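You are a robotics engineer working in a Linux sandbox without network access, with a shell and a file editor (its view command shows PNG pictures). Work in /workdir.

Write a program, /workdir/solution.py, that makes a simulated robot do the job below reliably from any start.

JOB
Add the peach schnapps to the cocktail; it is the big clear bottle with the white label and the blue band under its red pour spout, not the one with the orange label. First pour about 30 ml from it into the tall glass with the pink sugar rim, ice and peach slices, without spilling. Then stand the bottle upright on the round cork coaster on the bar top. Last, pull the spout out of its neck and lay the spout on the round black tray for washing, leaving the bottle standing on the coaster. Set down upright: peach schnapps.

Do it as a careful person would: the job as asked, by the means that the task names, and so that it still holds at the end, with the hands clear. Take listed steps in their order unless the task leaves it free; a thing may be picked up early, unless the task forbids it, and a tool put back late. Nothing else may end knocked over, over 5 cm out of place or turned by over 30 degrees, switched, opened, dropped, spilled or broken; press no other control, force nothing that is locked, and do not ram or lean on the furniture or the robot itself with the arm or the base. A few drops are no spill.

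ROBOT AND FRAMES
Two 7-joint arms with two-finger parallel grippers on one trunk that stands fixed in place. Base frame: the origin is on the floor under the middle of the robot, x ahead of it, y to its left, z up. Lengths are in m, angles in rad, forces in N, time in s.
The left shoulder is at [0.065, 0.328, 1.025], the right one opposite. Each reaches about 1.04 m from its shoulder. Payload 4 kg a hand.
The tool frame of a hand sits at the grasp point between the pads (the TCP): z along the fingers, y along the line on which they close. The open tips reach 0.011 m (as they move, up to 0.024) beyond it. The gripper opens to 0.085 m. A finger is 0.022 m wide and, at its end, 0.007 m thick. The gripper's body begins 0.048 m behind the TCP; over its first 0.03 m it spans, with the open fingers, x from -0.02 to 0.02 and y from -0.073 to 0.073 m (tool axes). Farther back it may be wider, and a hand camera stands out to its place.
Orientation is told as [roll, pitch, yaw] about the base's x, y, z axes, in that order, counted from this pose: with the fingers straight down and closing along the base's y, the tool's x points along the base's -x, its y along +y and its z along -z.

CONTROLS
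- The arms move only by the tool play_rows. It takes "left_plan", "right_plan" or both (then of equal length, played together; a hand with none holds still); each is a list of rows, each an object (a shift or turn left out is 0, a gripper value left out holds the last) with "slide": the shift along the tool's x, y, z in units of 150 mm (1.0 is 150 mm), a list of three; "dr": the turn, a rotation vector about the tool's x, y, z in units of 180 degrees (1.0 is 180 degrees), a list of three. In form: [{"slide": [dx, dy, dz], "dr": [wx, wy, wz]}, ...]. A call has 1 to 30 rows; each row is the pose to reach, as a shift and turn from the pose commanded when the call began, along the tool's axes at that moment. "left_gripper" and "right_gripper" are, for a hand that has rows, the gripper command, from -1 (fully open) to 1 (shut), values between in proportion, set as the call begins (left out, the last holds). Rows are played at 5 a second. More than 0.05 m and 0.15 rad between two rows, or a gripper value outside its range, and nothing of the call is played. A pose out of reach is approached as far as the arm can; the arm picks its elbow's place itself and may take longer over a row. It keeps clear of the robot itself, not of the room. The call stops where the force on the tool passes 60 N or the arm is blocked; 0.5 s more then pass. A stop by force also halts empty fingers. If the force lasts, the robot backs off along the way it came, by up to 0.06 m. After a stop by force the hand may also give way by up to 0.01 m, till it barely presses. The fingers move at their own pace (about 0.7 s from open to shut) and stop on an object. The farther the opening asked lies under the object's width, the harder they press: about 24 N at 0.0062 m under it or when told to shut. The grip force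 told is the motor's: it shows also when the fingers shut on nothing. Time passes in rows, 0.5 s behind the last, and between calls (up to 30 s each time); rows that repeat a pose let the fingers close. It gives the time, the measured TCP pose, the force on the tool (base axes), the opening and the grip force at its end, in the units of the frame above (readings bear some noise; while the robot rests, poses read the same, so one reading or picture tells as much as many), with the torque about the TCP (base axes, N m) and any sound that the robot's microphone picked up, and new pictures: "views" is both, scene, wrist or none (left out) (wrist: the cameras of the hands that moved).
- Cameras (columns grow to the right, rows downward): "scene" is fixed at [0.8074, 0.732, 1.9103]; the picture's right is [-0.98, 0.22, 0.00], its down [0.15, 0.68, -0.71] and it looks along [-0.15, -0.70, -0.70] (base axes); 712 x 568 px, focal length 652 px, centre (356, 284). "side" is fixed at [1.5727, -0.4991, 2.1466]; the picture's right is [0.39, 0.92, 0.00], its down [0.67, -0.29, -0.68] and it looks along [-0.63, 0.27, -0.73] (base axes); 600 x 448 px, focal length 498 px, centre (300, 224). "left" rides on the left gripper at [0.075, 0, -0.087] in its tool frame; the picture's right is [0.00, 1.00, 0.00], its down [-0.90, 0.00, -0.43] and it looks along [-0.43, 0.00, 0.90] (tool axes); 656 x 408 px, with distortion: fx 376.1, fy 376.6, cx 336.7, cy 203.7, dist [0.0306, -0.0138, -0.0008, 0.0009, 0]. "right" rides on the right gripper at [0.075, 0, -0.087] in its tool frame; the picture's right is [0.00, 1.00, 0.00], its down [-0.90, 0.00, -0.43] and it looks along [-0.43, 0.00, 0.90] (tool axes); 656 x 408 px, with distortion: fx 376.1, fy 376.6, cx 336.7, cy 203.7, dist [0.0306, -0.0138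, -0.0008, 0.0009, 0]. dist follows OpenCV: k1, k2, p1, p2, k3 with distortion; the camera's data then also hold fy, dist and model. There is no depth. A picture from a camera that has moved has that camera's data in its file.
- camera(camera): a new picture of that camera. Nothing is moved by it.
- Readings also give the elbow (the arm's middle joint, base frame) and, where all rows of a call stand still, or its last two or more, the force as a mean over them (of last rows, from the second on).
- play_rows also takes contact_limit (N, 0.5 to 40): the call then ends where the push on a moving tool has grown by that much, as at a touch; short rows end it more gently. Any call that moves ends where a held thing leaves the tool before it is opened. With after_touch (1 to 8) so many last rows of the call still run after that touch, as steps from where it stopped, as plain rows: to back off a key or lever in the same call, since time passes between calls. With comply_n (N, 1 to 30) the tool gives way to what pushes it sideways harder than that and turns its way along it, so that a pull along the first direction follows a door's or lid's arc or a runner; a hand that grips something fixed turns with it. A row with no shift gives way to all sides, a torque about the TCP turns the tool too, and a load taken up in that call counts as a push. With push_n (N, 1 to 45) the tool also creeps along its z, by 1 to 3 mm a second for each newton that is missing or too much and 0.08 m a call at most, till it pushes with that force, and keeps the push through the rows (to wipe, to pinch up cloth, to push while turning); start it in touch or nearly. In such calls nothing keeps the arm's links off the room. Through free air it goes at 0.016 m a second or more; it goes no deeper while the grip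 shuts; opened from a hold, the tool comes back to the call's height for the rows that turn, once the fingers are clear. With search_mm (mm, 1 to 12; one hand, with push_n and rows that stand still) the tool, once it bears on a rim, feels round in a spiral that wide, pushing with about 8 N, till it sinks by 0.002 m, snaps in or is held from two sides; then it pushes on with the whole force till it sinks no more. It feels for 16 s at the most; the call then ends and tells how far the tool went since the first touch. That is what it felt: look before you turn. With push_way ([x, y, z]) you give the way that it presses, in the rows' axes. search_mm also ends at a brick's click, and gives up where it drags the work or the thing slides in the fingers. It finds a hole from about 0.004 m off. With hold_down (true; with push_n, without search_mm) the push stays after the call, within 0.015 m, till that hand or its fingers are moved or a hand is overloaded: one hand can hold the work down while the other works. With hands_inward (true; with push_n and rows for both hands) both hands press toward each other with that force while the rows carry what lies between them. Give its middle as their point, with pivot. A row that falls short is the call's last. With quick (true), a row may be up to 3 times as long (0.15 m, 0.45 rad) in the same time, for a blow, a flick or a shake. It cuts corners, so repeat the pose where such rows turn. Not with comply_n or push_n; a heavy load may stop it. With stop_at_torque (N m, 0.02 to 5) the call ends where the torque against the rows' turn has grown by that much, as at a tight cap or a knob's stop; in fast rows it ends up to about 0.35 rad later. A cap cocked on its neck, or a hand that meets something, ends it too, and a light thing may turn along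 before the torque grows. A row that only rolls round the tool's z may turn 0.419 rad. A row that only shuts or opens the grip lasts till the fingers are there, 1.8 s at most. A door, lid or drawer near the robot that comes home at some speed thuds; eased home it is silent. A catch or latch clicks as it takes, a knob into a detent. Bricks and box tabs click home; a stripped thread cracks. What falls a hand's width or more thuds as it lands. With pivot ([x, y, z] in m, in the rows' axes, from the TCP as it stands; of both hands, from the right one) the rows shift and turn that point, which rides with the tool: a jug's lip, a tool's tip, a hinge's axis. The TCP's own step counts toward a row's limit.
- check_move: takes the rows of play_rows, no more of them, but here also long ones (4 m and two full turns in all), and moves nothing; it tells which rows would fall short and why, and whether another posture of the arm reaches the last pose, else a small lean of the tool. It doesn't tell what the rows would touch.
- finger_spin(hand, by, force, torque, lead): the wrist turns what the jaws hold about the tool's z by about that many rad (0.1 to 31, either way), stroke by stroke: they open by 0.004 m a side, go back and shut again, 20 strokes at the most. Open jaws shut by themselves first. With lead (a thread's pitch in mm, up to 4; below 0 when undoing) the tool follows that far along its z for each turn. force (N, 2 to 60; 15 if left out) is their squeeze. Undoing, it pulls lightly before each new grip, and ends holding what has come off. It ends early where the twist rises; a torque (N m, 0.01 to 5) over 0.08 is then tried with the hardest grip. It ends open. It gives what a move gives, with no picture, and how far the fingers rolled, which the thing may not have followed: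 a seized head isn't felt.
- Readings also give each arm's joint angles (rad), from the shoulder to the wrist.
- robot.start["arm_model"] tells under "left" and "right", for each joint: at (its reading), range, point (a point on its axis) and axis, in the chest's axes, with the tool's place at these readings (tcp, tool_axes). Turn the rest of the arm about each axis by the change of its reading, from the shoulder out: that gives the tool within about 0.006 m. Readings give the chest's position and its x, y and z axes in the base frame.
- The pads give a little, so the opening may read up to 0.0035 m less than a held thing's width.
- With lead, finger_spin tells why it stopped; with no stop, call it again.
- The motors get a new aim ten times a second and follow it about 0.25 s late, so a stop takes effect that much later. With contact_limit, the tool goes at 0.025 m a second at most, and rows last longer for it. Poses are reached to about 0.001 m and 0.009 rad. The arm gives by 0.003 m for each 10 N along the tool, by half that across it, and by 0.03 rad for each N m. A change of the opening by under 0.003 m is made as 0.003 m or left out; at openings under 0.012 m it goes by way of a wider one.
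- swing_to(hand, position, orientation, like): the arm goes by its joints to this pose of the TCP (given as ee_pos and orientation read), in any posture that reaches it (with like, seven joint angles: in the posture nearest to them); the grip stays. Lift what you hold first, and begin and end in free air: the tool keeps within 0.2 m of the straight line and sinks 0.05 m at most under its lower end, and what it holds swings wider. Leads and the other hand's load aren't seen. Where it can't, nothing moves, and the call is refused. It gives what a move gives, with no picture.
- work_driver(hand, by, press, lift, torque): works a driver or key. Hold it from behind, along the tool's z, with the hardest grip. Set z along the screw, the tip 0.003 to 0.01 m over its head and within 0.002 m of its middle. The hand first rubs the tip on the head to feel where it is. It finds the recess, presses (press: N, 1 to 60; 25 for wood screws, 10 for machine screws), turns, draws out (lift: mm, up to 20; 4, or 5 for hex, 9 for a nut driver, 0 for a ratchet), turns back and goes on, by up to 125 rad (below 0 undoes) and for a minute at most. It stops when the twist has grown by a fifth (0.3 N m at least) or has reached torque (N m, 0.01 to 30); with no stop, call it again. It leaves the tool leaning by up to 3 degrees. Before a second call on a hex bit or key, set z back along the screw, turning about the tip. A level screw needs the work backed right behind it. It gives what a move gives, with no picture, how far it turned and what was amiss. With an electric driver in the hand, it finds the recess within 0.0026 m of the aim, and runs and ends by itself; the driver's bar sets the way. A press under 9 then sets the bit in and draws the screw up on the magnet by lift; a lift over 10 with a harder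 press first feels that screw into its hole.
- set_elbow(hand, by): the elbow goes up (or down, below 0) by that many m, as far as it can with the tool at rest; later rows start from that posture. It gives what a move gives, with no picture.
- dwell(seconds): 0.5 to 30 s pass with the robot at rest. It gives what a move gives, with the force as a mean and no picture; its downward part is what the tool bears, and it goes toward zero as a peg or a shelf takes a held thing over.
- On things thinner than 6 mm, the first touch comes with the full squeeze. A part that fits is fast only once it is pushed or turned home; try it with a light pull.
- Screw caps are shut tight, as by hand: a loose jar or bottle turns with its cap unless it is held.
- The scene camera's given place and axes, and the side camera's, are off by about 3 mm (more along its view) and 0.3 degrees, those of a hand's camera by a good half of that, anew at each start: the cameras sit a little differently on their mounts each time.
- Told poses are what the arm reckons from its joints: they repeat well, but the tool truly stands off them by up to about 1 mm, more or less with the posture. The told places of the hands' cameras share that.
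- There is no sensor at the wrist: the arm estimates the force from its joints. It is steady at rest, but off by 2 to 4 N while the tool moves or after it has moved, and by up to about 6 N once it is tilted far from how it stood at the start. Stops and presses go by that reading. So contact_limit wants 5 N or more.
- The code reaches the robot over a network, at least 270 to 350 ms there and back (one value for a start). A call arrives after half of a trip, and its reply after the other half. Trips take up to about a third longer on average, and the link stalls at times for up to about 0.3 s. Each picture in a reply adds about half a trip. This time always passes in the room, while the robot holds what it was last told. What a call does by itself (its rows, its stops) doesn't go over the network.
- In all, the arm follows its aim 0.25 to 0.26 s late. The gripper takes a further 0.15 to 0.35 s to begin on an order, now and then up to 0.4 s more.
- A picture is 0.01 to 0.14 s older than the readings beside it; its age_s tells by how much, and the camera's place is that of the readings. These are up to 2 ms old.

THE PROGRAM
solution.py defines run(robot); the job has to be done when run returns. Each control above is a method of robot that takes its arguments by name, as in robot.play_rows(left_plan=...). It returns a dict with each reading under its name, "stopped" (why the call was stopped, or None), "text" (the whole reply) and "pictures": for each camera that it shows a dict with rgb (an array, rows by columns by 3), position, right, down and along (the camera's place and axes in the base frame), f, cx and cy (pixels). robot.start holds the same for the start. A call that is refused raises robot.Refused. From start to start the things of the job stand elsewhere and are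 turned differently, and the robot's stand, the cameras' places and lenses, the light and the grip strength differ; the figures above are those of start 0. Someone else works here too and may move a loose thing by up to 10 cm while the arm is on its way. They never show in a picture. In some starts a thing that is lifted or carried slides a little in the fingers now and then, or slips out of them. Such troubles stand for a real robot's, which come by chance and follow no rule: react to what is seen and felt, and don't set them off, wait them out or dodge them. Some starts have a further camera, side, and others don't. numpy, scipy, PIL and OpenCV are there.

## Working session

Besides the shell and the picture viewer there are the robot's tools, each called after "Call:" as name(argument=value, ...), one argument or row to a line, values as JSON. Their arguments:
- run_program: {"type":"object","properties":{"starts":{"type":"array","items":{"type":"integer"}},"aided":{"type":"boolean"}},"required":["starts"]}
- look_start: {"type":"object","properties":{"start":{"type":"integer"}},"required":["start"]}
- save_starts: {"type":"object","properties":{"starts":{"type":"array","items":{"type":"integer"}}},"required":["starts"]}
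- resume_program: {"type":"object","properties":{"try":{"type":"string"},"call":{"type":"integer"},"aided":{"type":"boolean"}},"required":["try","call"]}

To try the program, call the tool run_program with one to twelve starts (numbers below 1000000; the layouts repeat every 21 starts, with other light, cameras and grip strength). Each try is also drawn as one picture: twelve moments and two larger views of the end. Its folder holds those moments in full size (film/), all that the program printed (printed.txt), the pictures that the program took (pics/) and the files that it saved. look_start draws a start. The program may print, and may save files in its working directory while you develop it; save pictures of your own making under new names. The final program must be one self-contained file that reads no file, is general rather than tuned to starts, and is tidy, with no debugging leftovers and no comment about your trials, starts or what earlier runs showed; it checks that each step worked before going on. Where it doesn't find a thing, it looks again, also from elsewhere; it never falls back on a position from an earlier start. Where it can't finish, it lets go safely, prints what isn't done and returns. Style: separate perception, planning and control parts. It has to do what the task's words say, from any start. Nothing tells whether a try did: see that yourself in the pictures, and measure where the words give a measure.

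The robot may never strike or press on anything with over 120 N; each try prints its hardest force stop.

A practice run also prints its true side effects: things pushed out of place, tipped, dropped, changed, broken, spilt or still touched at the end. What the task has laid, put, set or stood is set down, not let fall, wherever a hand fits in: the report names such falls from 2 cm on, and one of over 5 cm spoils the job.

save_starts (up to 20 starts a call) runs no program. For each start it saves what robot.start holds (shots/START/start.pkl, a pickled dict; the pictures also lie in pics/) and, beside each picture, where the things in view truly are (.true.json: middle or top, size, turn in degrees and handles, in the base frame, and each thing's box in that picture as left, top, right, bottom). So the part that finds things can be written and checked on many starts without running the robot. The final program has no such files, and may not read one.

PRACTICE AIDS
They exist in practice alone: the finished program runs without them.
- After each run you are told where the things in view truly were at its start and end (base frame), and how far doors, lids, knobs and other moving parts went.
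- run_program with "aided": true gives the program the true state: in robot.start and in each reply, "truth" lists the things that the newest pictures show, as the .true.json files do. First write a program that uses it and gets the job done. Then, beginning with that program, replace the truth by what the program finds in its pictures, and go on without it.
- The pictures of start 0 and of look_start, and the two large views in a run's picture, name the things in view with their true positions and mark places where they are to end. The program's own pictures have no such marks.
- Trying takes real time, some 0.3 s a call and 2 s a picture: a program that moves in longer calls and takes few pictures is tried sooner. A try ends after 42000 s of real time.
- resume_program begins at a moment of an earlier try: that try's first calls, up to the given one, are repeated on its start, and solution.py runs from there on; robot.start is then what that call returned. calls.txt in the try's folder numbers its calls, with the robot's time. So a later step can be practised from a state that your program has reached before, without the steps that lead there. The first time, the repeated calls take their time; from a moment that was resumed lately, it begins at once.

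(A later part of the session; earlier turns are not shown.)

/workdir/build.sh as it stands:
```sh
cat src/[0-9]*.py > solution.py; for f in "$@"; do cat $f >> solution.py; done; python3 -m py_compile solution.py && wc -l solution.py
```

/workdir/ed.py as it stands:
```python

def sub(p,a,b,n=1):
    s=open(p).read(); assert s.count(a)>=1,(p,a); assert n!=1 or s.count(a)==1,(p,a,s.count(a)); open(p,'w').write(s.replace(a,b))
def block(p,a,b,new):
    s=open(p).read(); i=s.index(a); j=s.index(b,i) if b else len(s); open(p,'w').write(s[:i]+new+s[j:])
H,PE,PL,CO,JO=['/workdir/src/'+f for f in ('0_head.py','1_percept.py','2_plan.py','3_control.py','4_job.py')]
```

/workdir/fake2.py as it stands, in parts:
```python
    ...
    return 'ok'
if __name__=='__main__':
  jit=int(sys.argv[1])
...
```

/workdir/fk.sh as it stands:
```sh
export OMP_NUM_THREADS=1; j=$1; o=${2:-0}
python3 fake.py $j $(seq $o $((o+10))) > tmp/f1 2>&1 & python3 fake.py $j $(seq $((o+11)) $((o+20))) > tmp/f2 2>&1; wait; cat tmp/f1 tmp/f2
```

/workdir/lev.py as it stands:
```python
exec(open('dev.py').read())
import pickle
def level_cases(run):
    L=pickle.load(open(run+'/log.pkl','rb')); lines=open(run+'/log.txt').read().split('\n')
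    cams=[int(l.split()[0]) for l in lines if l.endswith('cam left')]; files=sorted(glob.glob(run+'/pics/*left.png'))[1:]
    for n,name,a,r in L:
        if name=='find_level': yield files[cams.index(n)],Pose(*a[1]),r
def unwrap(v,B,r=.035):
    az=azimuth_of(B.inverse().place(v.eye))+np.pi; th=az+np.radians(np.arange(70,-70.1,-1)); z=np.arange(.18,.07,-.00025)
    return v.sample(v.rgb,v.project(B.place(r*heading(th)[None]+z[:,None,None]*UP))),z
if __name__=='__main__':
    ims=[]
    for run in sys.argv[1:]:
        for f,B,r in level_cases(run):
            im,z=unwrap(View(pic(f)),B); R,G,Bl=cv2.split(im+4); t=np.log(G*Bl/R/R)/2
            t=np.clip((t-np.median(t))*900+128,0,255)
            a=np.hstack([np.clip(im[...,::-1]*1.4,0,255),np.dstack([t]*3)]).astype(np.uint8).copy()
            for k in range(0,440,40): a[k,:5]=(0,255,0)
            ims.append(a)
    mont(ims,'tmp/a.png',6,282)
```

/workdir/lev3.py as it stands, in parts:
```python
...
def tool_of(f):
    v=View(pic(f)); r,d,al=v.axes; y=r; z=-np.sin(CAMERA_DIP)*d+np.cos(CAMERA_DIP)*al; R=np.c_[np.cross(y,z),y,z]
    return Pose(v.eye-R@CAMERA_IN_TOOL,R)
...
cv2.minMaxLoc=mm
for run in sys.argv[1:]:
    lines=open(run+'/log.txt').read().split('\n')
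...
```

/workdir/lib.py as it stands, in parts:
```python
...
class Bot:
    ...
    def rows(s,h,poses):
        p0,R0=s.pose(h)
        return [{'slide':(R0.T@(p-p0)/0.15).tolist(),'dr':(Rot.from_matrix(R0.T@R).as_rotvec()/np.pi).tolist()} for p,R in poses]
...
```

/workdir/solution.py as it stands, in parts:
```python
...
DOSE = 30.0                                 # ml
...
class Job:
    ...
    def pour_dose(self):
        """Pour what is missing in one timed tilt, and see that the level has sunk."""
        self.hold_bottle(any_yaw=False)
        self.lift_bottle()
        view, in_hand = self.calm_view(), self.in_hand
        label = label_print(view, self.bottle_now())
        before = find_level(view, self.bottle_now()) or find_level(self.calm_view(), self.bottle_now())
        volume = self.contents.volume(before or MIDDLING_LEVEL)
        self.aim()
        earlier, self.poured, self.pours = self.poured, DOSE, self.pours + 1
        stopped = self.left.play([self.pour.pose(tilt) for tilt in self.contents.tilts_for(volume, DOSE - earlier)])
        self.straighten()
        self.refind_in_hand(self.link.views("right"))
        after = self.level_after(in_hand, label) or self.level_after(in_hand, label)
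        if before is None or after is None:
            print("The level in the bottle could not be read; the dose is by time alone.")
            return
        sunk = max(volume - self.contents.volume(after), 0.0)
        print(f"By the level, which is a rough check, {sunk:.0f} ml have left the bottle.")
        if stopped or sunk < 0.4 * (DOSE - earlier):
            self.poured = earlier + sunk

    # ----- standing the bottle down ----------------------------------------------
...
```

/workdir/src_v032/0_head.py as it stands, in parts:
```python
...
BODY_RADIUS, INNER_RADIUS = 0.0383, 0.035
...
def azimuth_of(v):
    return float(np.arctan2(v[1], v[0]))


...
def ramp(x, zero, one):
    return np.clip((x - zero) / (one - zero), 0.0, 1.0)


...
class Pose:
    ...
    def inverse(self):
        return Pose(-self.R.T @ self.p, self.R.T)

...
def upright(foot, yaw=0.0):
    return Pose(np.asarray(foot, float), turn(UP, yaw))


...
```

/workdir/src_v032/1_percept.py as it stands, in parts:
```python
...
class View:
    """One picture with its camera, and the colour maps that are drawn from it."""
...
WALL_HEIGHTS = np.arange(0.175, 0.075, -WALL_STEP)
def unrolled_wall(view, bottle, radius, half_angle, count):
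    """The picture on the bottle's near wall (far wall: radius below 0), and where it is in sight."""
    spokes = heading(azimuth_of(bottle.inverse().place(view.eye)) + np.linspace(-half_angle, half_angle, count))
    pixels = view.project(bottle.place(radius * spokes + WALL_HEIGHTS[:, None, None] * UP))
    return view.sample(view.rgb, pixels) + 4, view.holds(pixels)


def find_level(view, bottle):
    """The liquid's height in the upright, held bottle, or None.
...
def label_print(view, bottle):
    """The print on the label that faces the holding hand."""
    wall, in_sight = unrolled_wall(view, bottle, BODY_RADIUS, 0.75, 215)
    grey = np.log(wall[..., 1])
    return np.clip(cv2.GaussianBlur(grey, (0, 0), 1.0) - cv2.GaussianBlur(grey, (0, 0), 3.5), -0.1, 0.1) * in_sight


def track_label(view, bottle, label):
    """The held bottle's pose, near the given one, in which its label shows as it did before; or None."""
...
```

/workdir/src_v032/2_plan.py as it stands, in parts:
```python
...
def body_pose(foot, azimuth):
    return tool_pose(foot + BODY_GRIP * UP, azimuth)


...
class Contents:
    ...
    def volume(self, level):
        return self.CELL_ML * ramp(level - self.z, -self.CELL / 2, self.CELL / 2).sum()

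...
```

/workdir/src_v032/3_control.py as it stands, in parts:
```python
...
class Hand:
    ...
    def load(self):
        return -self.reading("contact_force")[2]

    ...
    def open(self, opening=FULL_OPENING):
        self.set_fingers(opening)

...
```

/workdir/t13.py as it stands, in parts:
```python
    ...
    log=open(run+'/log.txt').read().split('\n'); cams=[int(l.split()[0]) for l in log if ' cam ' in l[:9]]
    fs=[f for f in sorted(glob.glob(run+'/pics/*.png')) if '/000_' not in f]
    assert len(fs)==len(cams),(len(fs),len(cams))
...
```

View /workdir/tmp/o.png

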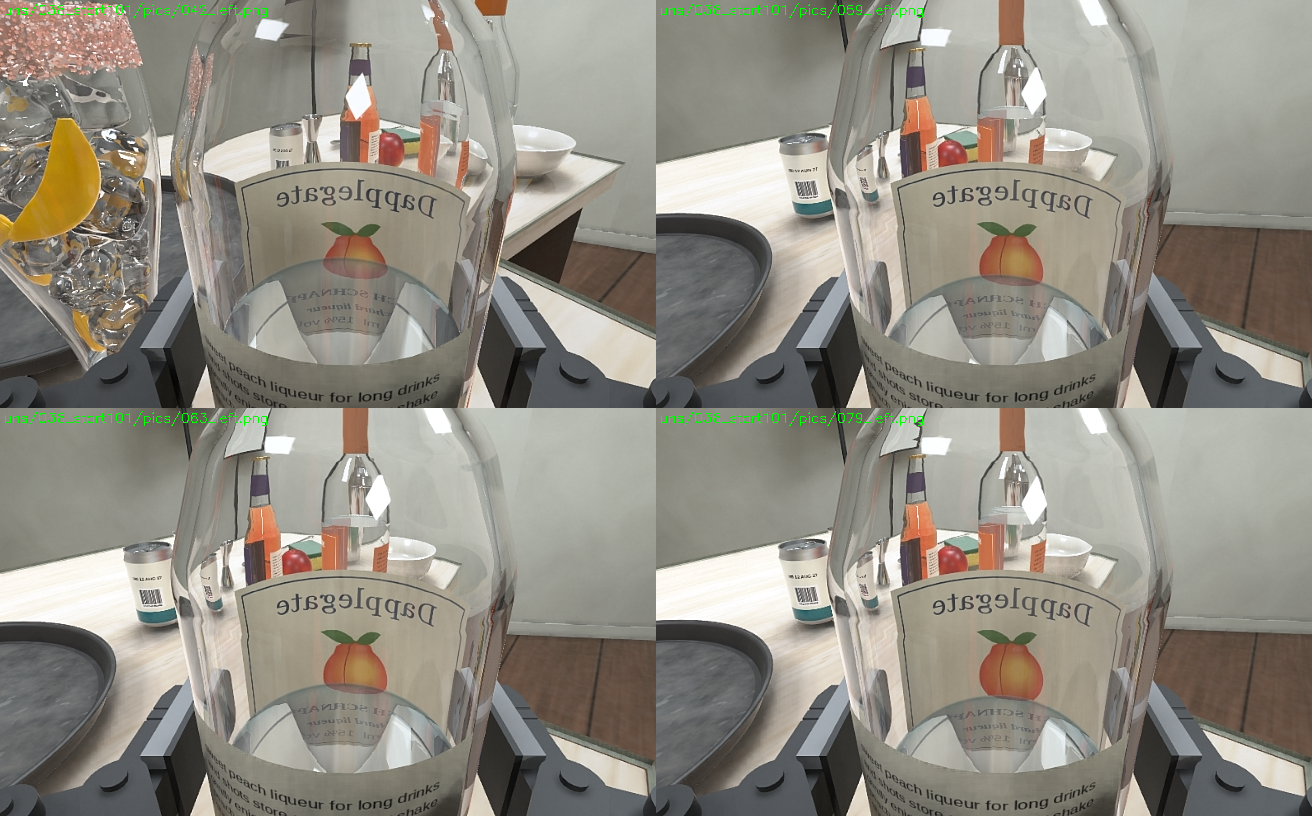

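```bash
cd /workdir && cat lev3.py | head -30; cat > lev7.py <<'EOF'
exec(open('lev3.py').read().split("for run in")[0])
def profile(view,bottle):
    wall,_=unrolled_wall(view,bottle,-INNER_RADIUS,0.85,61)
    r,g,b=cv2.split(cv2.GaussianBlur(wall,(0,0),1.2))
    teal=np.log(g*b/r**2)/2
    line=np.clip(teal-np.roll(teal,9,0),0,0.09)+np.clip(teal-np.roll(teal,-9,0),-0.01,0.04)
    line*=ramp(teal-np.percentile(teal,70),-0.04,0.0)
    line[:9]=line[-9:]=0
    return wall,teal,line,cv2.dilate(line,np.ones((11,1))).mean(1)
def nominal(f):
    t=tool_of(f); az=azimuth_of(t.R[:,2])
    held=body_pose(np.zeros(3),az).inverse()*upright(np.zeros(3),az+np.pi/2)
    return t*held
if __name__=='__main__':
    ims=[]
    for n in ('042','059','063','079'):
        f=f'runs/036_start101/pics/{n}_left.png'; v=View(pic(f)); b=nominal(f)
        wall,teal,line,s=profile(v,b)
        pk=[i for i in range(1,len(s)-1) if s[i]==s[max(0,i-14):i+15].max()]
        print(n,find_level(v,b),[(round(WALL_HEIGHTS[i],4),round(float(s[i]),3)) for i in sorted(pk,key=lambda i:-s[i])[:4]])
        g=lambda a:np.repeat(np.clip(a,0,255)[...,None],3,2)
        ims.append(cv2.resize(np.hstack([wall[...,::-1],g(128+teal*700),g(line*2000)]).clip(0,255).astype(np.uint8),None,fx=2,fy=1.5))
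    cv2.imwrite('tmp/o.png',np.hstack(ims))
EOF
python3 lev7.py
```

```text
exec(open('lev.py').read().split("if __name__")[0])
C=Contents()
def tool_of(f):
    v=View(pic(f)); r,d,al=v.axes; y=r; z=-np.sin(CAMERA_DIP)*d+np.cos(CAMERA_DIP)*al; R=np.c_[np.cross(y,z),y,z]
    return Pose(v.eye-R@CAMERA_IN_TOOL,R)
_mm=cv2.minMaxLoc; S=[]
def mm(x): r=_mm(x); S.append(r[1]); return r
cv2.minMaxLoc=mm
for run in sys.argv[1:]:
    lines=open(run+'/log.txt').read().split('\n')
    cams=[int(l.split()[0]) for l in lines if l.endswith('cam left')]; files=sorted(glob.glob(run+'/pics/*left.png'))[1:]
    fs=[files[cams.index(int(l.split()[0])+1)] for l in lines if ' dwell ' in l][-2:]
    if len(fs)<2: continue
    B1=[B for f,B,r in level_cases(run) if f==fs[0]][0]; f1,f2=fs; v1,v2=View(pic(f1)),View(pic(f2))
    B=tool_of(f2)*(tool_of(f1).inverse()*B1); S.clear()
    B2=track_label(v2,B,label_print(v1,B1)); l1=find_level(v1,B1); l2=B2 and find_level(v2,B2)
    print(run[5:],'match %.2f'%max(S),'shift',B2 and np.round(1000*tool_of(f2).R.T@(B2.p-B.p),1),'level',l1 and round(l1,4),'ml',l1 and l2 and round(C.volume(l1)-C.volume(l2)))
042 0.11399999999999993 [(np.float64(0.1137), 0.066), (np.float64(0.1525), 0.046), (np.float64(0.1522), 0.046), (np.float64(0.152), 0.046)]
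059 0.15199999999999997 [(np.float64(0.1527), 0.086), (np.float64(0.1525), 0.086), (np.float64(0.1522), 0.086), (np.float64(0.152), 0.086)]
063 0.15174999999999997 [(np.float64(0.1527), 0.081), (np.float64(0.1525), 0.081), (np.float64(0.1522), 0.081), (np.float64(0.152), 0.081)]
079 0.09924999999999992 [(np.float64(0.0992), 0.11), (np.float64(0.1527), 0.099), (np.float64(0.1525), 0.099), (np.float64(0.1522), 0.099)]
```

View /workdir/tmp/o.png

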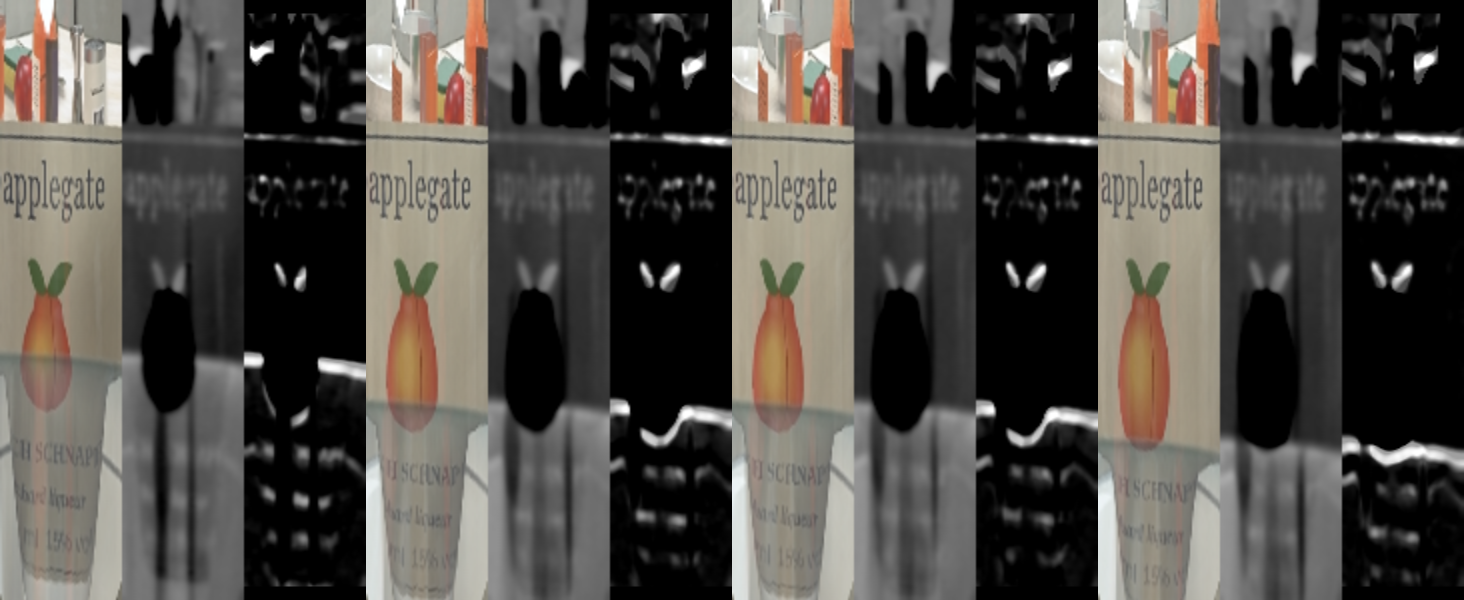

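```bash
cd /workdir
cat > lev8.py <<'EOF'
src7=open('lev7.py').read().split("if __name__")[0]
_a=__import__('sys').argv; __import__('sys').argv=_a[:1]
exec(src7)
import os,pickle
def cases():
    out=[]
    for run in sorted(glob.glob('runs/0*_start*')):
        if int(run[5:8])<9 or not os.path.exists(run+'/calls.txt'): continue
        calls=[l.split()[-1] for l in open(run+'/calls.txt') if l[0].isdigit()]
        files=[f for f in sorted(glob.glob(run+'/pics/*.png')) if not os.path.basename(f).startswith('000')]
        cams=[i for i,c in enumerate(calls) if c=='camera']
        if len(cams)!=len(files): continue
        fs=[f for i,f in zip(cams,files) if calls[i-1]=='dwell' and f.endswith('left.png')]
        if len(fs)>=2: out.append((run[5:].replace('_start',':'),fs))
    return out
if __name__=='__main__':
    cs=cases(); print(len(cs),sum(len(f) for _,f in cs))
    D=[]
    for name,fs in cs:
        for f in fs:
            v=View(pic(f)); D.append((name,f,unrolled_wall(v,nominal(f),-INNER_RADIUS,0.85,61)[0],find_level(v,nominal(f))))
    pickle.dump(D,open('tmp/walls.pkl','wb'))
    from collections import defaultdict
    by=defaultdict(list)
    for n,f,w,l in D: by[n].append(l and round(l*1000,1))
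    print({n:l for n,l in by.items()})
EOF
python3 lev8.py
```

```text
102 207
{'009:0': [134.5, 127.7], '009:1': [140.5, 129.0], '009:20': [156.7, 148.7], '011:0': [134.0, 127.1], '011:1': [140.2, 129.7], '011:11': [120.7, 112.0], '011:15': [127.5, 116.7], '011:2': [116.0, 108.7], '011:20': [156.0, 149.0], '011:4': [152.2, 145.0], '011:9': [142.5, 135.7], '012:42': [115.5, 116.5, 117.2], '012:43': [132.0, 120.7], '012:44': [121.0, 113.2], '012:45': [153.0, 146.0], '012:46': [154.0, 146.7], '012:47': [123.2, 115.6], '012:48': [127.2, 117.4], '012:49': [140.5, 132.2], '012:50': [117.2, 108.7], '012:51': [157.7, 148.5], '013:52': [137.7, 126.2], '013:53': [158.0, 150.5], '013:54': [146.2, 138.7], '013:56': [133.7, 124.2], '013:57': [156.0, 146.0], '013:58': [155.0, 141.7], '013:59': [136.0, 126.0], '013:60': [154.2, 148.2], '013:61': [153.7, 145.7], '013:62': [146.0, 138.2], '013:69': [115.0, 102.5], '014:63': [133.0, 123.0], '014:72': [137.2, 130.2], '014:75': [129.7, 120.5], '014:76': [135.2, 113.2], '014:78': [116.7, 108.5], '014:80': [141.2, 134.2], '014:81': [144.7, 137.0], '014:82': [152.2, 144.5], '014:83': [132.2, 125.0], '014:97': [158.0, 149.2], '015:10': [129.0, 119.4], '015:14': [154.7, 147.0], '015:2': [115.2, 107.2], '015:3': [134.7, 127.0], '015:4': [152.2, 144.2], '016:10': [127.7, 114.2], '016:14': [154.5, 146.7], '016:2': [116.0, 107.7], '016:3': [135.5, 126.9], '016:4': [152.7, 128.7], '016:5': [127.7, 116.0], '017:10': [129.0, 119.2], '017:4': [153.0, 134.7], '017:63': [133.2, 123.7], '017:76': [136.2, 131.5], '017:80': [141.5, 130.7], '018:1': [139.7, 129.7], '018:11': [120.2, 108.2], '018:16': [146.0, 137.2], '018:19': [144.7, 137.5], '018:6': [133.5, 124.0], '018:7': [158.2, 142.7], '020:104': [115.0, 112.6], '020:146': [129.0, 119.2], '029:146': [128.7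, 118.5], '029:64': [136.0, 127.0], '029:65': [156.2, 148.7], '029:66': [127.7, 117.7], '029:67': [155.0, 147.0], '029:68': [130.5, 121.1], '029:70': [153.2, 145.5], '029:71': [158.5, 150.5], '030:146': [129.2, 119.0], '030:64': [135.7, 128.2], '030:66': [128.5, 118.5], '031:65': [156.2, 148.5], '032:73': [160.5, 152.5], '032:74': [130.0, 119.5], '032:77': [124.7, 117.0], '032:84': [121.7, 113.6], '032:85': [120.5, 112.5], '032:86': [130.5, 120.5], '032:87': [152.0, 142.2], '032:88': [157.5, 149.5], '032:89': [122.5, 114.7], '032:90': [126.7, 116.0], '032:91': [140.2, 133.5], '035:79': [150.0, 142.0], '036:100': [117.0, 98.7], '036:101': [114.0, 152.0, 151.7, 99.2], '036:102': [114.2, 105.5], '036:103': [126.7, 120.4], '036:118': [118.0, 109.5], '036:92': [149.2, 142.0], '036:93': [133.0, 124.0], '036:94': [124.7, 108.0], '036:95': [135.5, 126.5], '036:96': [137.5, 130.5], '036:98': [145.0, 134.5], '036:99': [127.7, 117.5]}
```

```bash
cd /workdir && cat > lev9.py <<'EOF'
import pickle,sys,cv2,numpy as np
H=np.arange(0.175,0.075,-0.00025)
def sheet(items,out='tmp/o.png',per=20,fx=1.25,rows=(20,340)):
    ims=[]
    for name,w,marks in items:
        im=np.ascontiguousarray(w[...,::-1].clip(0,255).astype(np.uint8))
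        for l,c,side in marks:
            if l: y=int(round((0.175-l)/0.00025)); im[y,(slice(0,8) if side==0 else slice(-8,None))]=c
        im=cv2.resize(im[rows[0]:rows[1]],None,fx=fx,fy=1); cv2.putText(im,name,(0,im.shape[0]-4),0,0.38,(0,0,255),1)
        ims.append(np.pad(im,((0,3),(0,3),(0,0))))
    while len(ims)%per: ims.append(ims[0]*0)
    cv2.imwrite(out,np.vstack([np.hstack(ims[i:i+per]) for i in range(0,len(ims),per)]))
if __name__=='__main__':
    D=pickle.load(open('tmp/walls.pkl','rb'))
    D=[d for d in D if d[0][:3] in('032','036','029')]
    D.sort(key=lambda d:-d[3])
    sheet([(n,w,[(l,(255,0,255),0)]) for n,f,w,l in D[:60]])
EOF
python3 lev9.py
```

```text
(no output)
```

View /workdir/tmp/o.png

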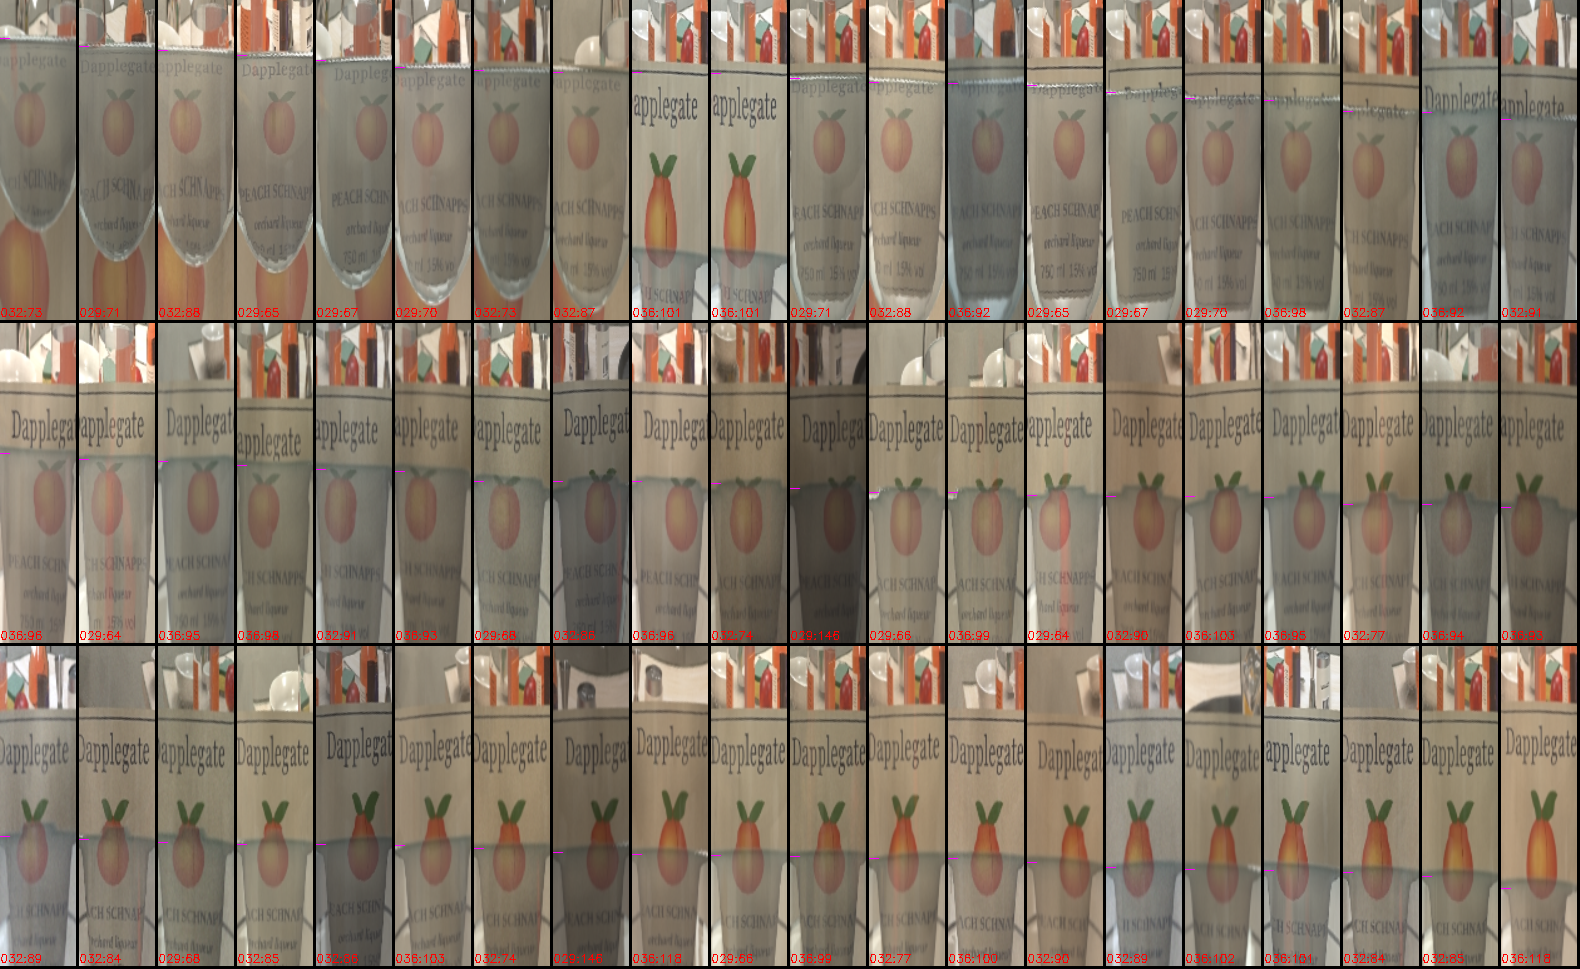

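```bash
cd /workdir && cat > lev10.py <<'EOF'
import pickle,cv2,numpy as np
from lev9 import sheet,H
def ramp(x,a,b): return np.clip((x-a)/(b-a),0,1)
D=pickle.load(open('tmp/walls.pkl','rb'))
D=[(n,f,w,(0.1055 if n=='036:101' and l>0.15 else l)) for n,f,w,l in D]
def lines(wall,dark=None,mask=True,lift=0):
    r,g,b=cv2.split(cv2.GaussianBlur(wall,(0,0),1.2))
    teal=np.log(g*b/r**2)/2
    line=np.clip(teal-np.roll(teal,9,0),0,0.09)+np.clip(teal-np.roll(teal,-9,0),-0.01,0.04)
    if mask: line*=lift+(1-lift)*ramp(teal-np.percentile(teal,70),-0.04,0.0)
    if dark:
        G=np.log(g); closed=cv2.morphologyEx(G,cv2.MORPH_CLOSE,np.ones((dark[2],1)))
        dip=cv2.dilate(closed-G,np.ones((5,1)))
        line*=ramp(dip,dark[1],dark[0])
    line[:9]=line[-9:]=0
    return line
def ev(name,**kw):
    R=[]
    for n,f,w,l in D:
        s=cv2.dilate(lines(w,**kw),np.ones((11,1))).mean(1)
        near=np.abs(H-l)<0.004
        far=np.abs(H-l)>0.005
        R.append((s[near].max(),s[far].max(),n,l,H[far][s[far].argmax()]))
    R.sort(key=lambda r:r[0]/r[1])
    print(name,'ratio',[round(float(r[0]/r[1]),2) for r in R[:8]],'min true %.3f max rival %.3f'%(min(r[0] for r in R),max(r[1] for r in R)),[(r[2],round(r[3],3),round(float(r[4]),3)) for r in R[:3]])
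    return R
if __name__=='__main__':
    ev('old')
    for d in ((0.12,0.22),(0.15,0.25),(0.2,0.3),(0.25,0.35)):
        for k in (9,13):
            ev(f'dark{d}{k}',dark=(*d,k))
    for lift in (0.3,0.5,1):
        ev(f'lift{lift}',dark=(0.15,0.25,11),lift=lift)
EOF
python3 lev10.py
```

```text
old ratio [0.85, 0.91, 1.11, 1.12, 1.18, 1.31, 1.35, 1.35] min true 0.059 max rival 0.099 [('036:101', 0.105, 0.153), ('036:101', 0.105, 0.153), ('036:102', 0.114, 0.155)]
dark(0.12, 0.22)9 ratio [1.17, 1.19, 1.31, 1.35, 1.39, 1.4, 1.51, 1.51] min true 0.057 max rival 0.070 [('016:5', 0.116, 0.166), ('036:102', 0.114, 0.155), ('032:89', 0.115, 0.166)]
dark(0.12, 0.22)13 ratio [1.15, 1.28, 1.28, 1.32, 1.35, 1.41, 1.43, 1.44] min true 0.053 max rival 0.070 [('016:5', 0.116, 0.166), ('032:89', 0.115, 0.166), ('036:100', 0.099, 0.16)]
dark(0.15, 0.25)9 ratio [1.18, 1.18, 1.31, 1.35, 1.41, 1.42, 1.5, 1.51] min true 0.058 max rival 0.070 [('016:5', 0.116, 0.166), ('036:102', 0.114, 0.155), ('032:89', 0.115, 0.166)]
dark(0.15, 0.25)13 ratio [1.16, 1.31, 1.33, 1.34, 1.35, 1.44, 1.47, 1.47] min true 0.055 max rival 0.070 [('016:5', 0.116, 0.166), ('032:89', 0.115, 0.166), ('036:100', 0.099, 0.16)]
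dark(0.2, 0.3)9 ratio [1.17, 1.18, 1.31, 1.35, 1.41, 1.43, 1.44, 1.49] min true 0.059 max rival 0.070 [('036:102', 0.114, 0.155), ('016:5', 0.116, 0.166), ('032:89', 0.115, 0.166)]
dark(0.2, 0.3)13 ratio [1.17, 1.31, 1.32, 1.35, 1.38, 1.4, 1.49, 1.51] min true 0.057 max rival 0.070 [('016:5', 0.116, 0.166), ('032:89', 0.115, 0.166), ('036:102', 0.114, 0.155)]
dark(0.25, 0.35)9 ratio [1.16, 1.18, 1.31, 1.35, 1.41, 1.42, 1.43, 1.49] min true 0.059 max rival 0.070 [('036:102', 0.114, 0.155), ('016:5', 0.116, 0.166), ('032:89', 0.115, 0.166)]
dark(0.25, 0.35)13 ratio [1.18, 1.26, 1.31, 1.35, 1.41, 1.42, 1.46, 1.49] min true 0.058 max rival 0.070 [('016:5', 0.116, 0.166), ('036:102', 0.114, 0.155), ('032:89', 0.115, 0.166)]
lift0.3 ratio [1.28, 1.31, 1.46, 1.47, 1.48, 1.5, 1.52, 1.54] min true 0.066 max rival 0.072 [('016:5', 0.116, 0.166), ('036:100', 0.099, 0.16), ('036:102', 0.114, 0.155)]
lift0.5 ratio [1.3, 1.34, 1.37, 1.4, 1.42, 1.45, 1.49, 1.52] min true 0.074 max rival 0.074 [('036:100', 0.099, 0.16), ('016:5', 0.116, 0.166), ('036:93', 0.124, 0.164)]
lift1 ratio [1.06, 1.15, 1.23, 1.24, 1.24, 1.28, 1.34, 1.35] min true 0.082 max rival 0.080 [('036:93', 0.124, 0.164), ('013:56', 0.124, 0.152), ('012:43', 0.121, 0.166)]
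```

```bash
cd /workdir && cat > lev11.py <<'EOF'
from lev10 import *
def ev2(name,**kw):
    R=[]
    for n,f,w,l in D:
        s=cv2.dilate(lines(w,**kw),np.ones((11,1))).mean(1)
        R.append((s[np.abs(H-l)<0.004].max(),s[H<l-0.005].max(),s[H>l+0.005].max(),n,l))
    t=np.array([r[:3] for r in R])
    print(name,'true min %.3f'%t[:,0].min(),'below max %.3f'%t[:,1].max(),'below/true',np.round(np.sort(t[:,1]/t[:,0])[::-1][:5],2),'above/true',np.round(np.sort(t[:,2]/t[:,0])[::-1][:5],2))
    return R
ev2('old')
for lift in (0,0.2,0.3,0.5):
    ev2(f'lift{lift}',dark=(0.2,0.3,13),lift=lift)
EOF
python3 lev11.py
```

```text
old true min 0.059 below max 0.060 below/true [0.7  0.68 0.64 0.62 0.6 ] above/true [1.18 1.1  0.9  0.89 0.85]
lift0 true min 0.057 below max 0.060 below/true [0.71 0.66 0.62 0.62 0.58] above/true [0.85 0.76 0.76 0.74 0.72]
lift0.2 true min 0.063 below max 0.061 below/true [0.64 0.59 0.58 0.56 0.55] above/true [0.8  0.75 0.7  0.68 0.68]
lift0.3 true min 0.067 below max 0.062 below/true [0.6  0.59 0.56 0.55 0.52] above/true [0.78 0.75 0.68 0.68 0.67]
lift0.5 true min 0.075 below max 0.063 below/true [0.59 0.55 0.54 0.51 0.51] above/true [0.76 0.75 0.73 0.72 0.71]
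```

```bash
cd /workdir && python3 - <<'EOF'
from ed import *
block(PE,'def find_level(view, bottle):','def label_print(view, bottle):','''def find_level(view, bottle):
    """The liquid's height in the upright, held bottle, or None.

    Seen from the holding hand, the surface meets the far wall in a thin teal line. The label's
    printed lines are much darker than that, and what shows through the glass lies above it.
    """
    wall, _ = unrolled_wall(view, bottle, -INNER_RADIUS, 0.85, 61)
    r, g, b = cv2.split(cv2.GaussianBlur(wall, (0, 0), 1.2))
    teal = np.log(g * b / r ** 2) / 2
    ink = cv2.dilate(cv2.morphologyEx(np.log(g), cv2.MORPH_BLACKHAT, np.ones((13, 1))), np.ones((5, 1)))
    line = np.clip(teal - np.roll(teal, 9, 0), 0, 0.09) + np.clip(teal - np.roll(teal, -9, 0), -0.01, 0.04)
    line *= ramp(ink, 0.3, 0.2) * (0.3 + 0.7 * ramp(teal - np.percentile(teal, 70), -0.04, 0.0))
    line[:9] = line[-9:] = 0
    strength = cv2.dilate(line, np.ones((11, 1))).mean(1)
    middle = int(np.clip((strength * (1 - 0.2 * ramp(WALL_HEIGHTS, 0.14, 0.16))).argmax(), 14, len(strength) - 15))
    if strength[middle] < 0.04:
        return None
    near = line[middle - 14:middle + 15]
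    return float(np.median(WALL_HEIGHTS[middle - 14 + near.argmax(0)][near.max(0) >= strength[middle] / 2]))


''')
EOF
sed -n '/^def find_level/,/^def label_print/p' src/1_percept.py | tail -8
cat > lev12.py <<'EOF'
exec(open('lev8.py').read().split("if __name__=='__main__'")[0])
from multiprocessing import Pool
def one(c):
    name,fs=c; out=[]
    pairs=[fs[:2],fs[2:]] if len(fs)==4 else [fs[-2:]]
    for f1,f2 in pairs:
        v1,v2=View(pic(f1)),View(pic(f2)); B1=nominal(f1); B=nominal(f2)
        B2=track_label(v2,B,label_print(v1,B1)); l1=find_level(v1,B1); l2=B2 and find_level(v2,B2)
        out.append((name,l1,l2,B2 and np.round(1000*tool_of(f2).R.T@(B2.p-B.p),1),l1 and l2 and C.volume(l1)-C.volume(l2)))
    return out
if __name__=='__main__':
    with Pool(8) as p: R=sum(p.map(one,cases()),[])
    ok=[r for r in R if r[4] is not None]; v=np.array([r[4] for r in ok])
    print(len(R),len(ok),'mean %.1f sd %.1f'%(v.mean(),v.std()),np.round(np.sort(v)[:8]),np.round(np.sort(v)[-8:]))
    for r in R:
        if r[4] is None or not 23<r[4]<41 or r[0]=='036:101': print(r[0],r[1] and round(r[1],4),r[2] and round(r[2],4),r[3],r[4] and round(r[4]))
EOF
time python3 lev12.py
```

```text
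    middle = int(np.clip((strength * (1 - 0.2 * ramp(WALL_HEIGHTS, 0.14, 0.16))).argmax(), 14, len(strength) - 15))
    if strength[middle] < 0.04:
        return None
    near = line[middle - 14:middle + 15]
    return float(np.median(WALL_HEIGHTS[middle - 14 + near.argmax(0)][near.max(0) >= strength[middle] / 2]))


def label_print(view, bottle):
103 98 mean 31.5 sd 4.3 [20. 23. 24. 24. 24. 25. 25. 25.] [39. 39. 39. 40. 40. 40. 40. 40.]
009:1 0.1405 0.1352 [-6.5  0.   0.2] 20
014:76 0.1352 None None None
016:4 0.1527 None None None
017:4 0.153 None None None
036:100 0.117 None None None
036:101 0.114 0.1054 [0. 0. 0.] 34
036:101 0.1052 0.0992 [0. 0. 0.] 23
036:94 0.1247 None None None
real	1m0.429s
user	1m34.880s
sys	0m21.879s
```

```bash
cd /workdir && python3 - <<'EOF'
from ed import *
sub(JO,'''        if before is None or after is None:
            print("The level in the bottle could not be read; the dose is by time alone.")
            return
        sunk = max(volume - self.contents.volume(after), 0.0)
        print(f"By the level, which is a rough check, {sunk:.0f} ml have left the bottle.")
        if stopped or sunk < 0.4 * (DOSE - earlier):
            self.poured = earlier + sunk
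''','''        sunk = volume - self.contents.volume(after) if before and after else None
        if sunk is None or not -0.3 * DOSE < sunk < 2.5 * DOSE:
            print("The level in the bottle gave no credible reading; the dose is by time alone.")
            return
        print(f"By the level, which is a rough check, {sunk:.0f} ml have left the bottle.")
        if stopped or sunk < 0.4 * (DOSE - earlier):
            self.poured = earlier + max(sunk, 0.0)
''')
sub(PE,'''    middle = int(np.clip((strength * (1 - 0.2 * ramp(WALL_HEIGHTS, 0.14, 0.16))).argmax(), 14, len(strength) - 15))
''','''    trust = 1 - 0.2 * ramp(WALL_HEIGHTS, 0.14, 0.16)
    middle = int(np.clip((trust * strength).argmax(), 14, len(WALL_HEIGHTS) - 15))
''')
EOF
bash fk.sh 0 0 | grep -c " ok "; cat x2.py; bash build.sh x2.py; awk 'length>120' solution.py | wc -l
```

```text
21
_pose=Pour.pose
Pour.pose=lambda self,t:_pose(self,t).shifted(-0.11*min(t/READY_TILT,1)*heading(self.azimuth+np.pi/2)+0.0*UP)
_tf=Contents.tilts_for
def _t(self,v,d):
    r=_tf(self,v,d); print('vol %.0f top %.1f'%(v,np.degrees(r.max()))); return r
Contents.tilts_for=_t
_fl=find_level
def find_level(*a):
    r=_fl(*a); print('level',r); return r or 0.13
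def run(robot):
    job=Job(robot)
    try:
        job.survey(); job.pour_dose()
    except Setback as e: print('SETBACK',e)
1729 solution.py
0
```

Call:
run_program(
  starts=[101,102,73],
)

```text
start 101: the program ran to its end; ended at 93 s after 47 calls; force stops 0; side effects: spilled 30 ml or g; schnapps is still touched; something was spilt; picture: runs/037_start101/film.png
truly, at the start (base frame, m): peach schnapps bottle middle [0.513, -0.11, 1.091], turned -12.0 degrees; sugar-rimmed glass middle [0.644, -0.062, 1.058], turned 90.0 degrees; coaster middle [0.432, 0.144, 0.948], turned 9.0 degrees; round tray middle [0.88, -0.06, 0.957], turned 90.0 degrees; pour spout middle [0.513, -0.11, 1.252], turned -12.0 degrees; peach vodka bottle middle [0.66, -0.418, 1.088], turned 114.0 degrees; pour spout middle [0.66, -0.418, 1.246], turned 114.0 degrees; ice cube middle [0.672, 0.362, 0.995], turned 94.0 degrees; ice cube middle [0.691, 0.401, 0.993], turned 103.0 degrees; ice cube middle [0.704, 0.367, 0.994], turned -135.0 degrees; paper straw middle [0.678, 0.538, 1.053], turned -132.0 degrees; paper straw middle [0.672, 0.549, 1.053], turned -165.0 degrees; ice cube middle [0.624, -0.057, 1.14], turned 84.0 degrees; ice cube middle [0.651, -0.076, 1.139], turned 88.0 degrees; paper straw middle [0.67, 0.563, 1.053], turned 166.0 degrees; paper straw middle [0.673, 0.571, 1.053], turned 154.0 degrees
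truly, at the end (base frame, m): peach schnapps bottle middle [0.502, -0.159, 1.116], turned 26.0 degrees; sugar-rimmed glass middle [0.644, -0.062, 1.058], turned 90.0 degrees; coaster middle [0.432, 0.144, 0.948], turned 9.0 degrees; round tray middle [0.88, -0.06, 0.957], turned 90.0 degrees; ice cube middle [0.624, -0.057, 1.14], turned 84.0 degrees; ice cube middle [0.651, -0.076, 1.138], turned 88.0 degrees; pour spout middle [0.503, -0.159, 1.277], turned 26.0 degrees; ice cube middle [0.637, -0.049, 1.166], turned 97.0 degrees; ice cube middle [0.654, -0.047, 1.138], turned 84.0 degrees; pour spout middle [0.66, -0.418, 1.246], turned 114.0 degrees; peach vodka bottle middle [0.66, -0.418, 1.088], turned 114.0 degrees; peach bellini bottle middle [0.815, -0.405, 1.058], turned 120.0 degrees; twist-off cap middle [0.815, -0.405, 1.171], turned 120.0 degrees; scored flap middle [0.9, -0.312, 1.04], turned to 0.0 degrees (shut 0.0, open 80.0); ring pull middle [0.908, -0.333, 1.042], turned to -0.0 degrees (shut 0.0, open 85.0)
truly, parts that move: scored flap turns from 0 (shut) to 80 (open) degrees: 0 at the start, 0 to 0 on the way, 0 at the end; ring pull turns from 0 (shut) to 85 (open) degrees: -0 at the start, -0 to -0 on the way, -0 at the end
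level 0.11374999999999993
vol 411 top 127.9
level 0.10524999999999993
By the level, which is a rough check, 33 ml have left the bottle.

start 102: the program ran to its end; ended at 97 s after 44 calls; force stops 0; side effects: spilled 30 ml or g; schnapps is still touched; something was spilt; picture: runs/037_start102/film.png
truly, at the start (base frame, m): peach schnapps bottle middle [0.574, -0.151, 1.091], turned 100.0 degrees; sugar-rimmed glass middle [0.694, -0.062, 1.058], turned 90.0 degrees; coaster middle [0.551, -0.026, 0.948], turned -8.0 degrees; round tray middle [0.93, -0.06, 0.957], turned 90.0 degrees; pour spout middle [0.574, -0.151, 1.252], turned 100.0 degrees; peach vodka bottle middle [0.71, -0.418, 1.088], turned 114.0 degrees; pour spout middle [0.71, -0.418, 1.246], turned 114.0 degrees; ice cube middle [0.735, 0.316, 1.001], turned 48.0 degrees; ice cube middle [0.741, 0.401, 0.993], turned 103.0 degrees; ice cube middle [0.754, 0.367, 0.994], turned -135.0 degrees; ice cube middle [0.674, -0.057, 1.14], turned 84.0 degrees; ice cube middle [0.761, 0.303, 0.992], turned 108.0 degrees; paper straw middle [0.728, 0.538, 1.053], turned -132.0 degrees; ice cube middle [0.701, -0.076, 1.139], turned 88.0 degrees; ice cube middle [0.687, -0.049, 1.166], turned 97.0 degrees; ice cube middle [0.785, 0.31, 1.012], turned 84.0 degrees
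truly, at the end (base frame, m): peach schnapps bottle middle [0.557, -0.155, 1.111], turned 44.0 degrees; sugar-rimmed glass middle [0.694, -0.062, 1.058], turned 90.0 degrees; coaster middle [0.551, -0.026, 0.948], turned -8.0 degrees; round tray middle [0.93, -0.06, 0.957], turned 90.0 degrees; ice cube middle [0.674, -0.057, 1.14], turned 84.0 degrees; ice cube middle [0.701, -0.076, 1.138], turned 88.0 degrees; pour spout middle [0.557, -0.155, 1.272], turned 44.0 degrees; ice cube middle [0.687, -0.049, 1.166], turned 97.0 degrees; ice cube middle [0.704, -0.047, 1.138], turned 84.0 degrees; pour spout middle [0.71, -0.418, 1.246], turned 114.0 degrees; peach vodka bottle middle [0.71, -0.418, 1.088], turned 114.0 degrees; peach bellini bottle middle [0.865, -0.405, 1.058], turned 120.0 degrees; twist-off cap middle [0.865, -0.405, 1.171], turned 120.0 degrees; scored flap middle [0.95, -0.312, 1.04], turned to 0.0 degrees (shut 0.0, open 80.0); ring pull middle [0.958, -0.333, 1.042], turned to -0.0 degrees (shut 0.0, open 85.0); lemon-lime soda can middle [0.955, -0.325, 0.994], turned 110.0 degrees
truly, parts that move: scored flap turns from 0 (shut) to 80 (open) degrees: 0 at the start, 0 to 0 on the way, 0 at the end; ring pull turns from 0 (shut) to 85 (open) degrees: -0 at the start, -0 to -0 on the way, -0 at the end
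level 0.11149999999999993
vol 402 top 127.9
level 0.10574999999999993
By the level, which is a rough check, 22 ml have left the bottle.

start 73: the program ran to its end; ended at 112 s after 48 calls; force stops 0; side effects: spilled 30 ml or g; schnapps is still touched; something was spilt; picture: runs/037_start73/film.png
truly, at the start (base frame, m): peach schnapps bottle middle [0.462, -0.226, 1.091], turned -14.0 degrees; sugar-rimmed glass middle [0.644, 0.038, 1.058], turned 90.0 degrees; coaster middle [0.473, 0.018, 0.948], turned 109.0 degrees; round tray middle [0.965, 0.045, 0.957], turned 86.0 degrees; pour spout middle [0.462, -0.226, 1.252], turned -14.0 degrees; peach vodka bottle middle [0.66, -0.318, 1.088], turned 114.0 degrees; pour spout middle [0.66, -0.318, 1.246], turned 114.0 degrees; twist-off cap middle [0.815, -0.305, 1.171], turned 120.0 degrees; peach bellini bottle middle [0.815, -0.305, 1.058], turned 120.0 degrees; ice cube middle [0.685, 0.416, 1.001], turned 48.0 degrees; ice cube middle [0.672, 0.462, 0.995], turned 94.0 degrees; peach slice middle [0.698, -0.57, 0.958], turned -90.0 degrees; peach bowl middle [0.72, -0.57, 0.973], turned 90.0 degrees; ice cube middle [0.711, 0.403, 0.992], turned 108.0 degrees; peach slice middle [0.742, -0.57, 0.958], turned 90.0 degrees; ice cube middle [0.714, 0.437, 0.993], turned 106.0 degrees
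truly, at the end (base frame, m): peach schnapps bottle middle [0.519, -0.087, 1.119], turned 36.0 degrees; sugar-rimmed glass middle [0.644, 0.038, 1.058], turned 90.0 degrees; coaster middle [0.473, 0.018, 0.948], turned 109.0 degrees; round tray middle [0.965, 0.045, 0.957], turned 86.0 degrees; ice cube middle [0.651, 0.024, 1.138], turned 88.0 degrees; pour spout middle [0.52, -0.085, 1.28], turned 36.0 degrees; ice cube middle [0.637, 0.051, 1.166], turned 97.0 degrees; ice cube middle [0.654, 0.053, 1.138], turned 84.0 degrees; peach vodka bottle middle [0.66, -0.318, 1.088], turned 114.0 degrees; pour spout middle [0.66, -0.318, 1.246], turned 114.0 degrees; peach bellini bottle middle [0.815, -0.305, 1.058], turned 120.0 degrees; twist-off cap middle [0.815, -0.305, 1.171], turned 120.0 degrees; scored flap middle [0.9, -0.212, 1.04], turned to 0.0 degrees (shut 0.0, open 80.0); ring pull middle [0.908, -0.233, 1.042], turned to -0.0 degrees (shut 0.0, open 85.0); lemon-lime soda can middle [0.905, -0.225, 0.994], turned 110.0 degrees
truly, parts that move: scored flap turns from 0 (shut) to 80 (open) degrees: 0 at the start, 0 to 0 on the way, 0 at the end; ring pull turns from 0 (shut) to 85 (open) degrees: -0 at the start, -0 to -0 on the way, -0 at the end
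level 0.16274999999999998
vol 601 top 108.7
level 0.15424999999999997
By the level, which is a rough check, 33 ml have left the bottle.
```

```bash
cd /workdir && bash build.sh && cp solution.py final_v038.py && rm -rf src_v038 && cp -r src src_v038 && tail -22 solution.py && grep -c "_pose=Pour" solution.py; python3 -m py_compile solution.py && echo compiled
```

```text
1715 solution.py
    try:
        action()
    except Setback as setback:
        print(f"Setback: {setback}.")
        return False
    return True


def run(robot):
    job = Job(robot)
    if not attempt(job.survey):
        print("Not done: any of the job.")
        return
    for _ in range(MOST_SETBACKS):
        if attempt(job.work):
            break
        attempt(job.recover)
    if job.undone():
        attempt(job.give_up)
        print("Not done: " + "; ".join(name for name, _ in job.undone()) + ".")
    else:
        print("Done: the schnapps is poured, the bottle stands on the coaster, the spout lies on the tray.")
0
compiled
```

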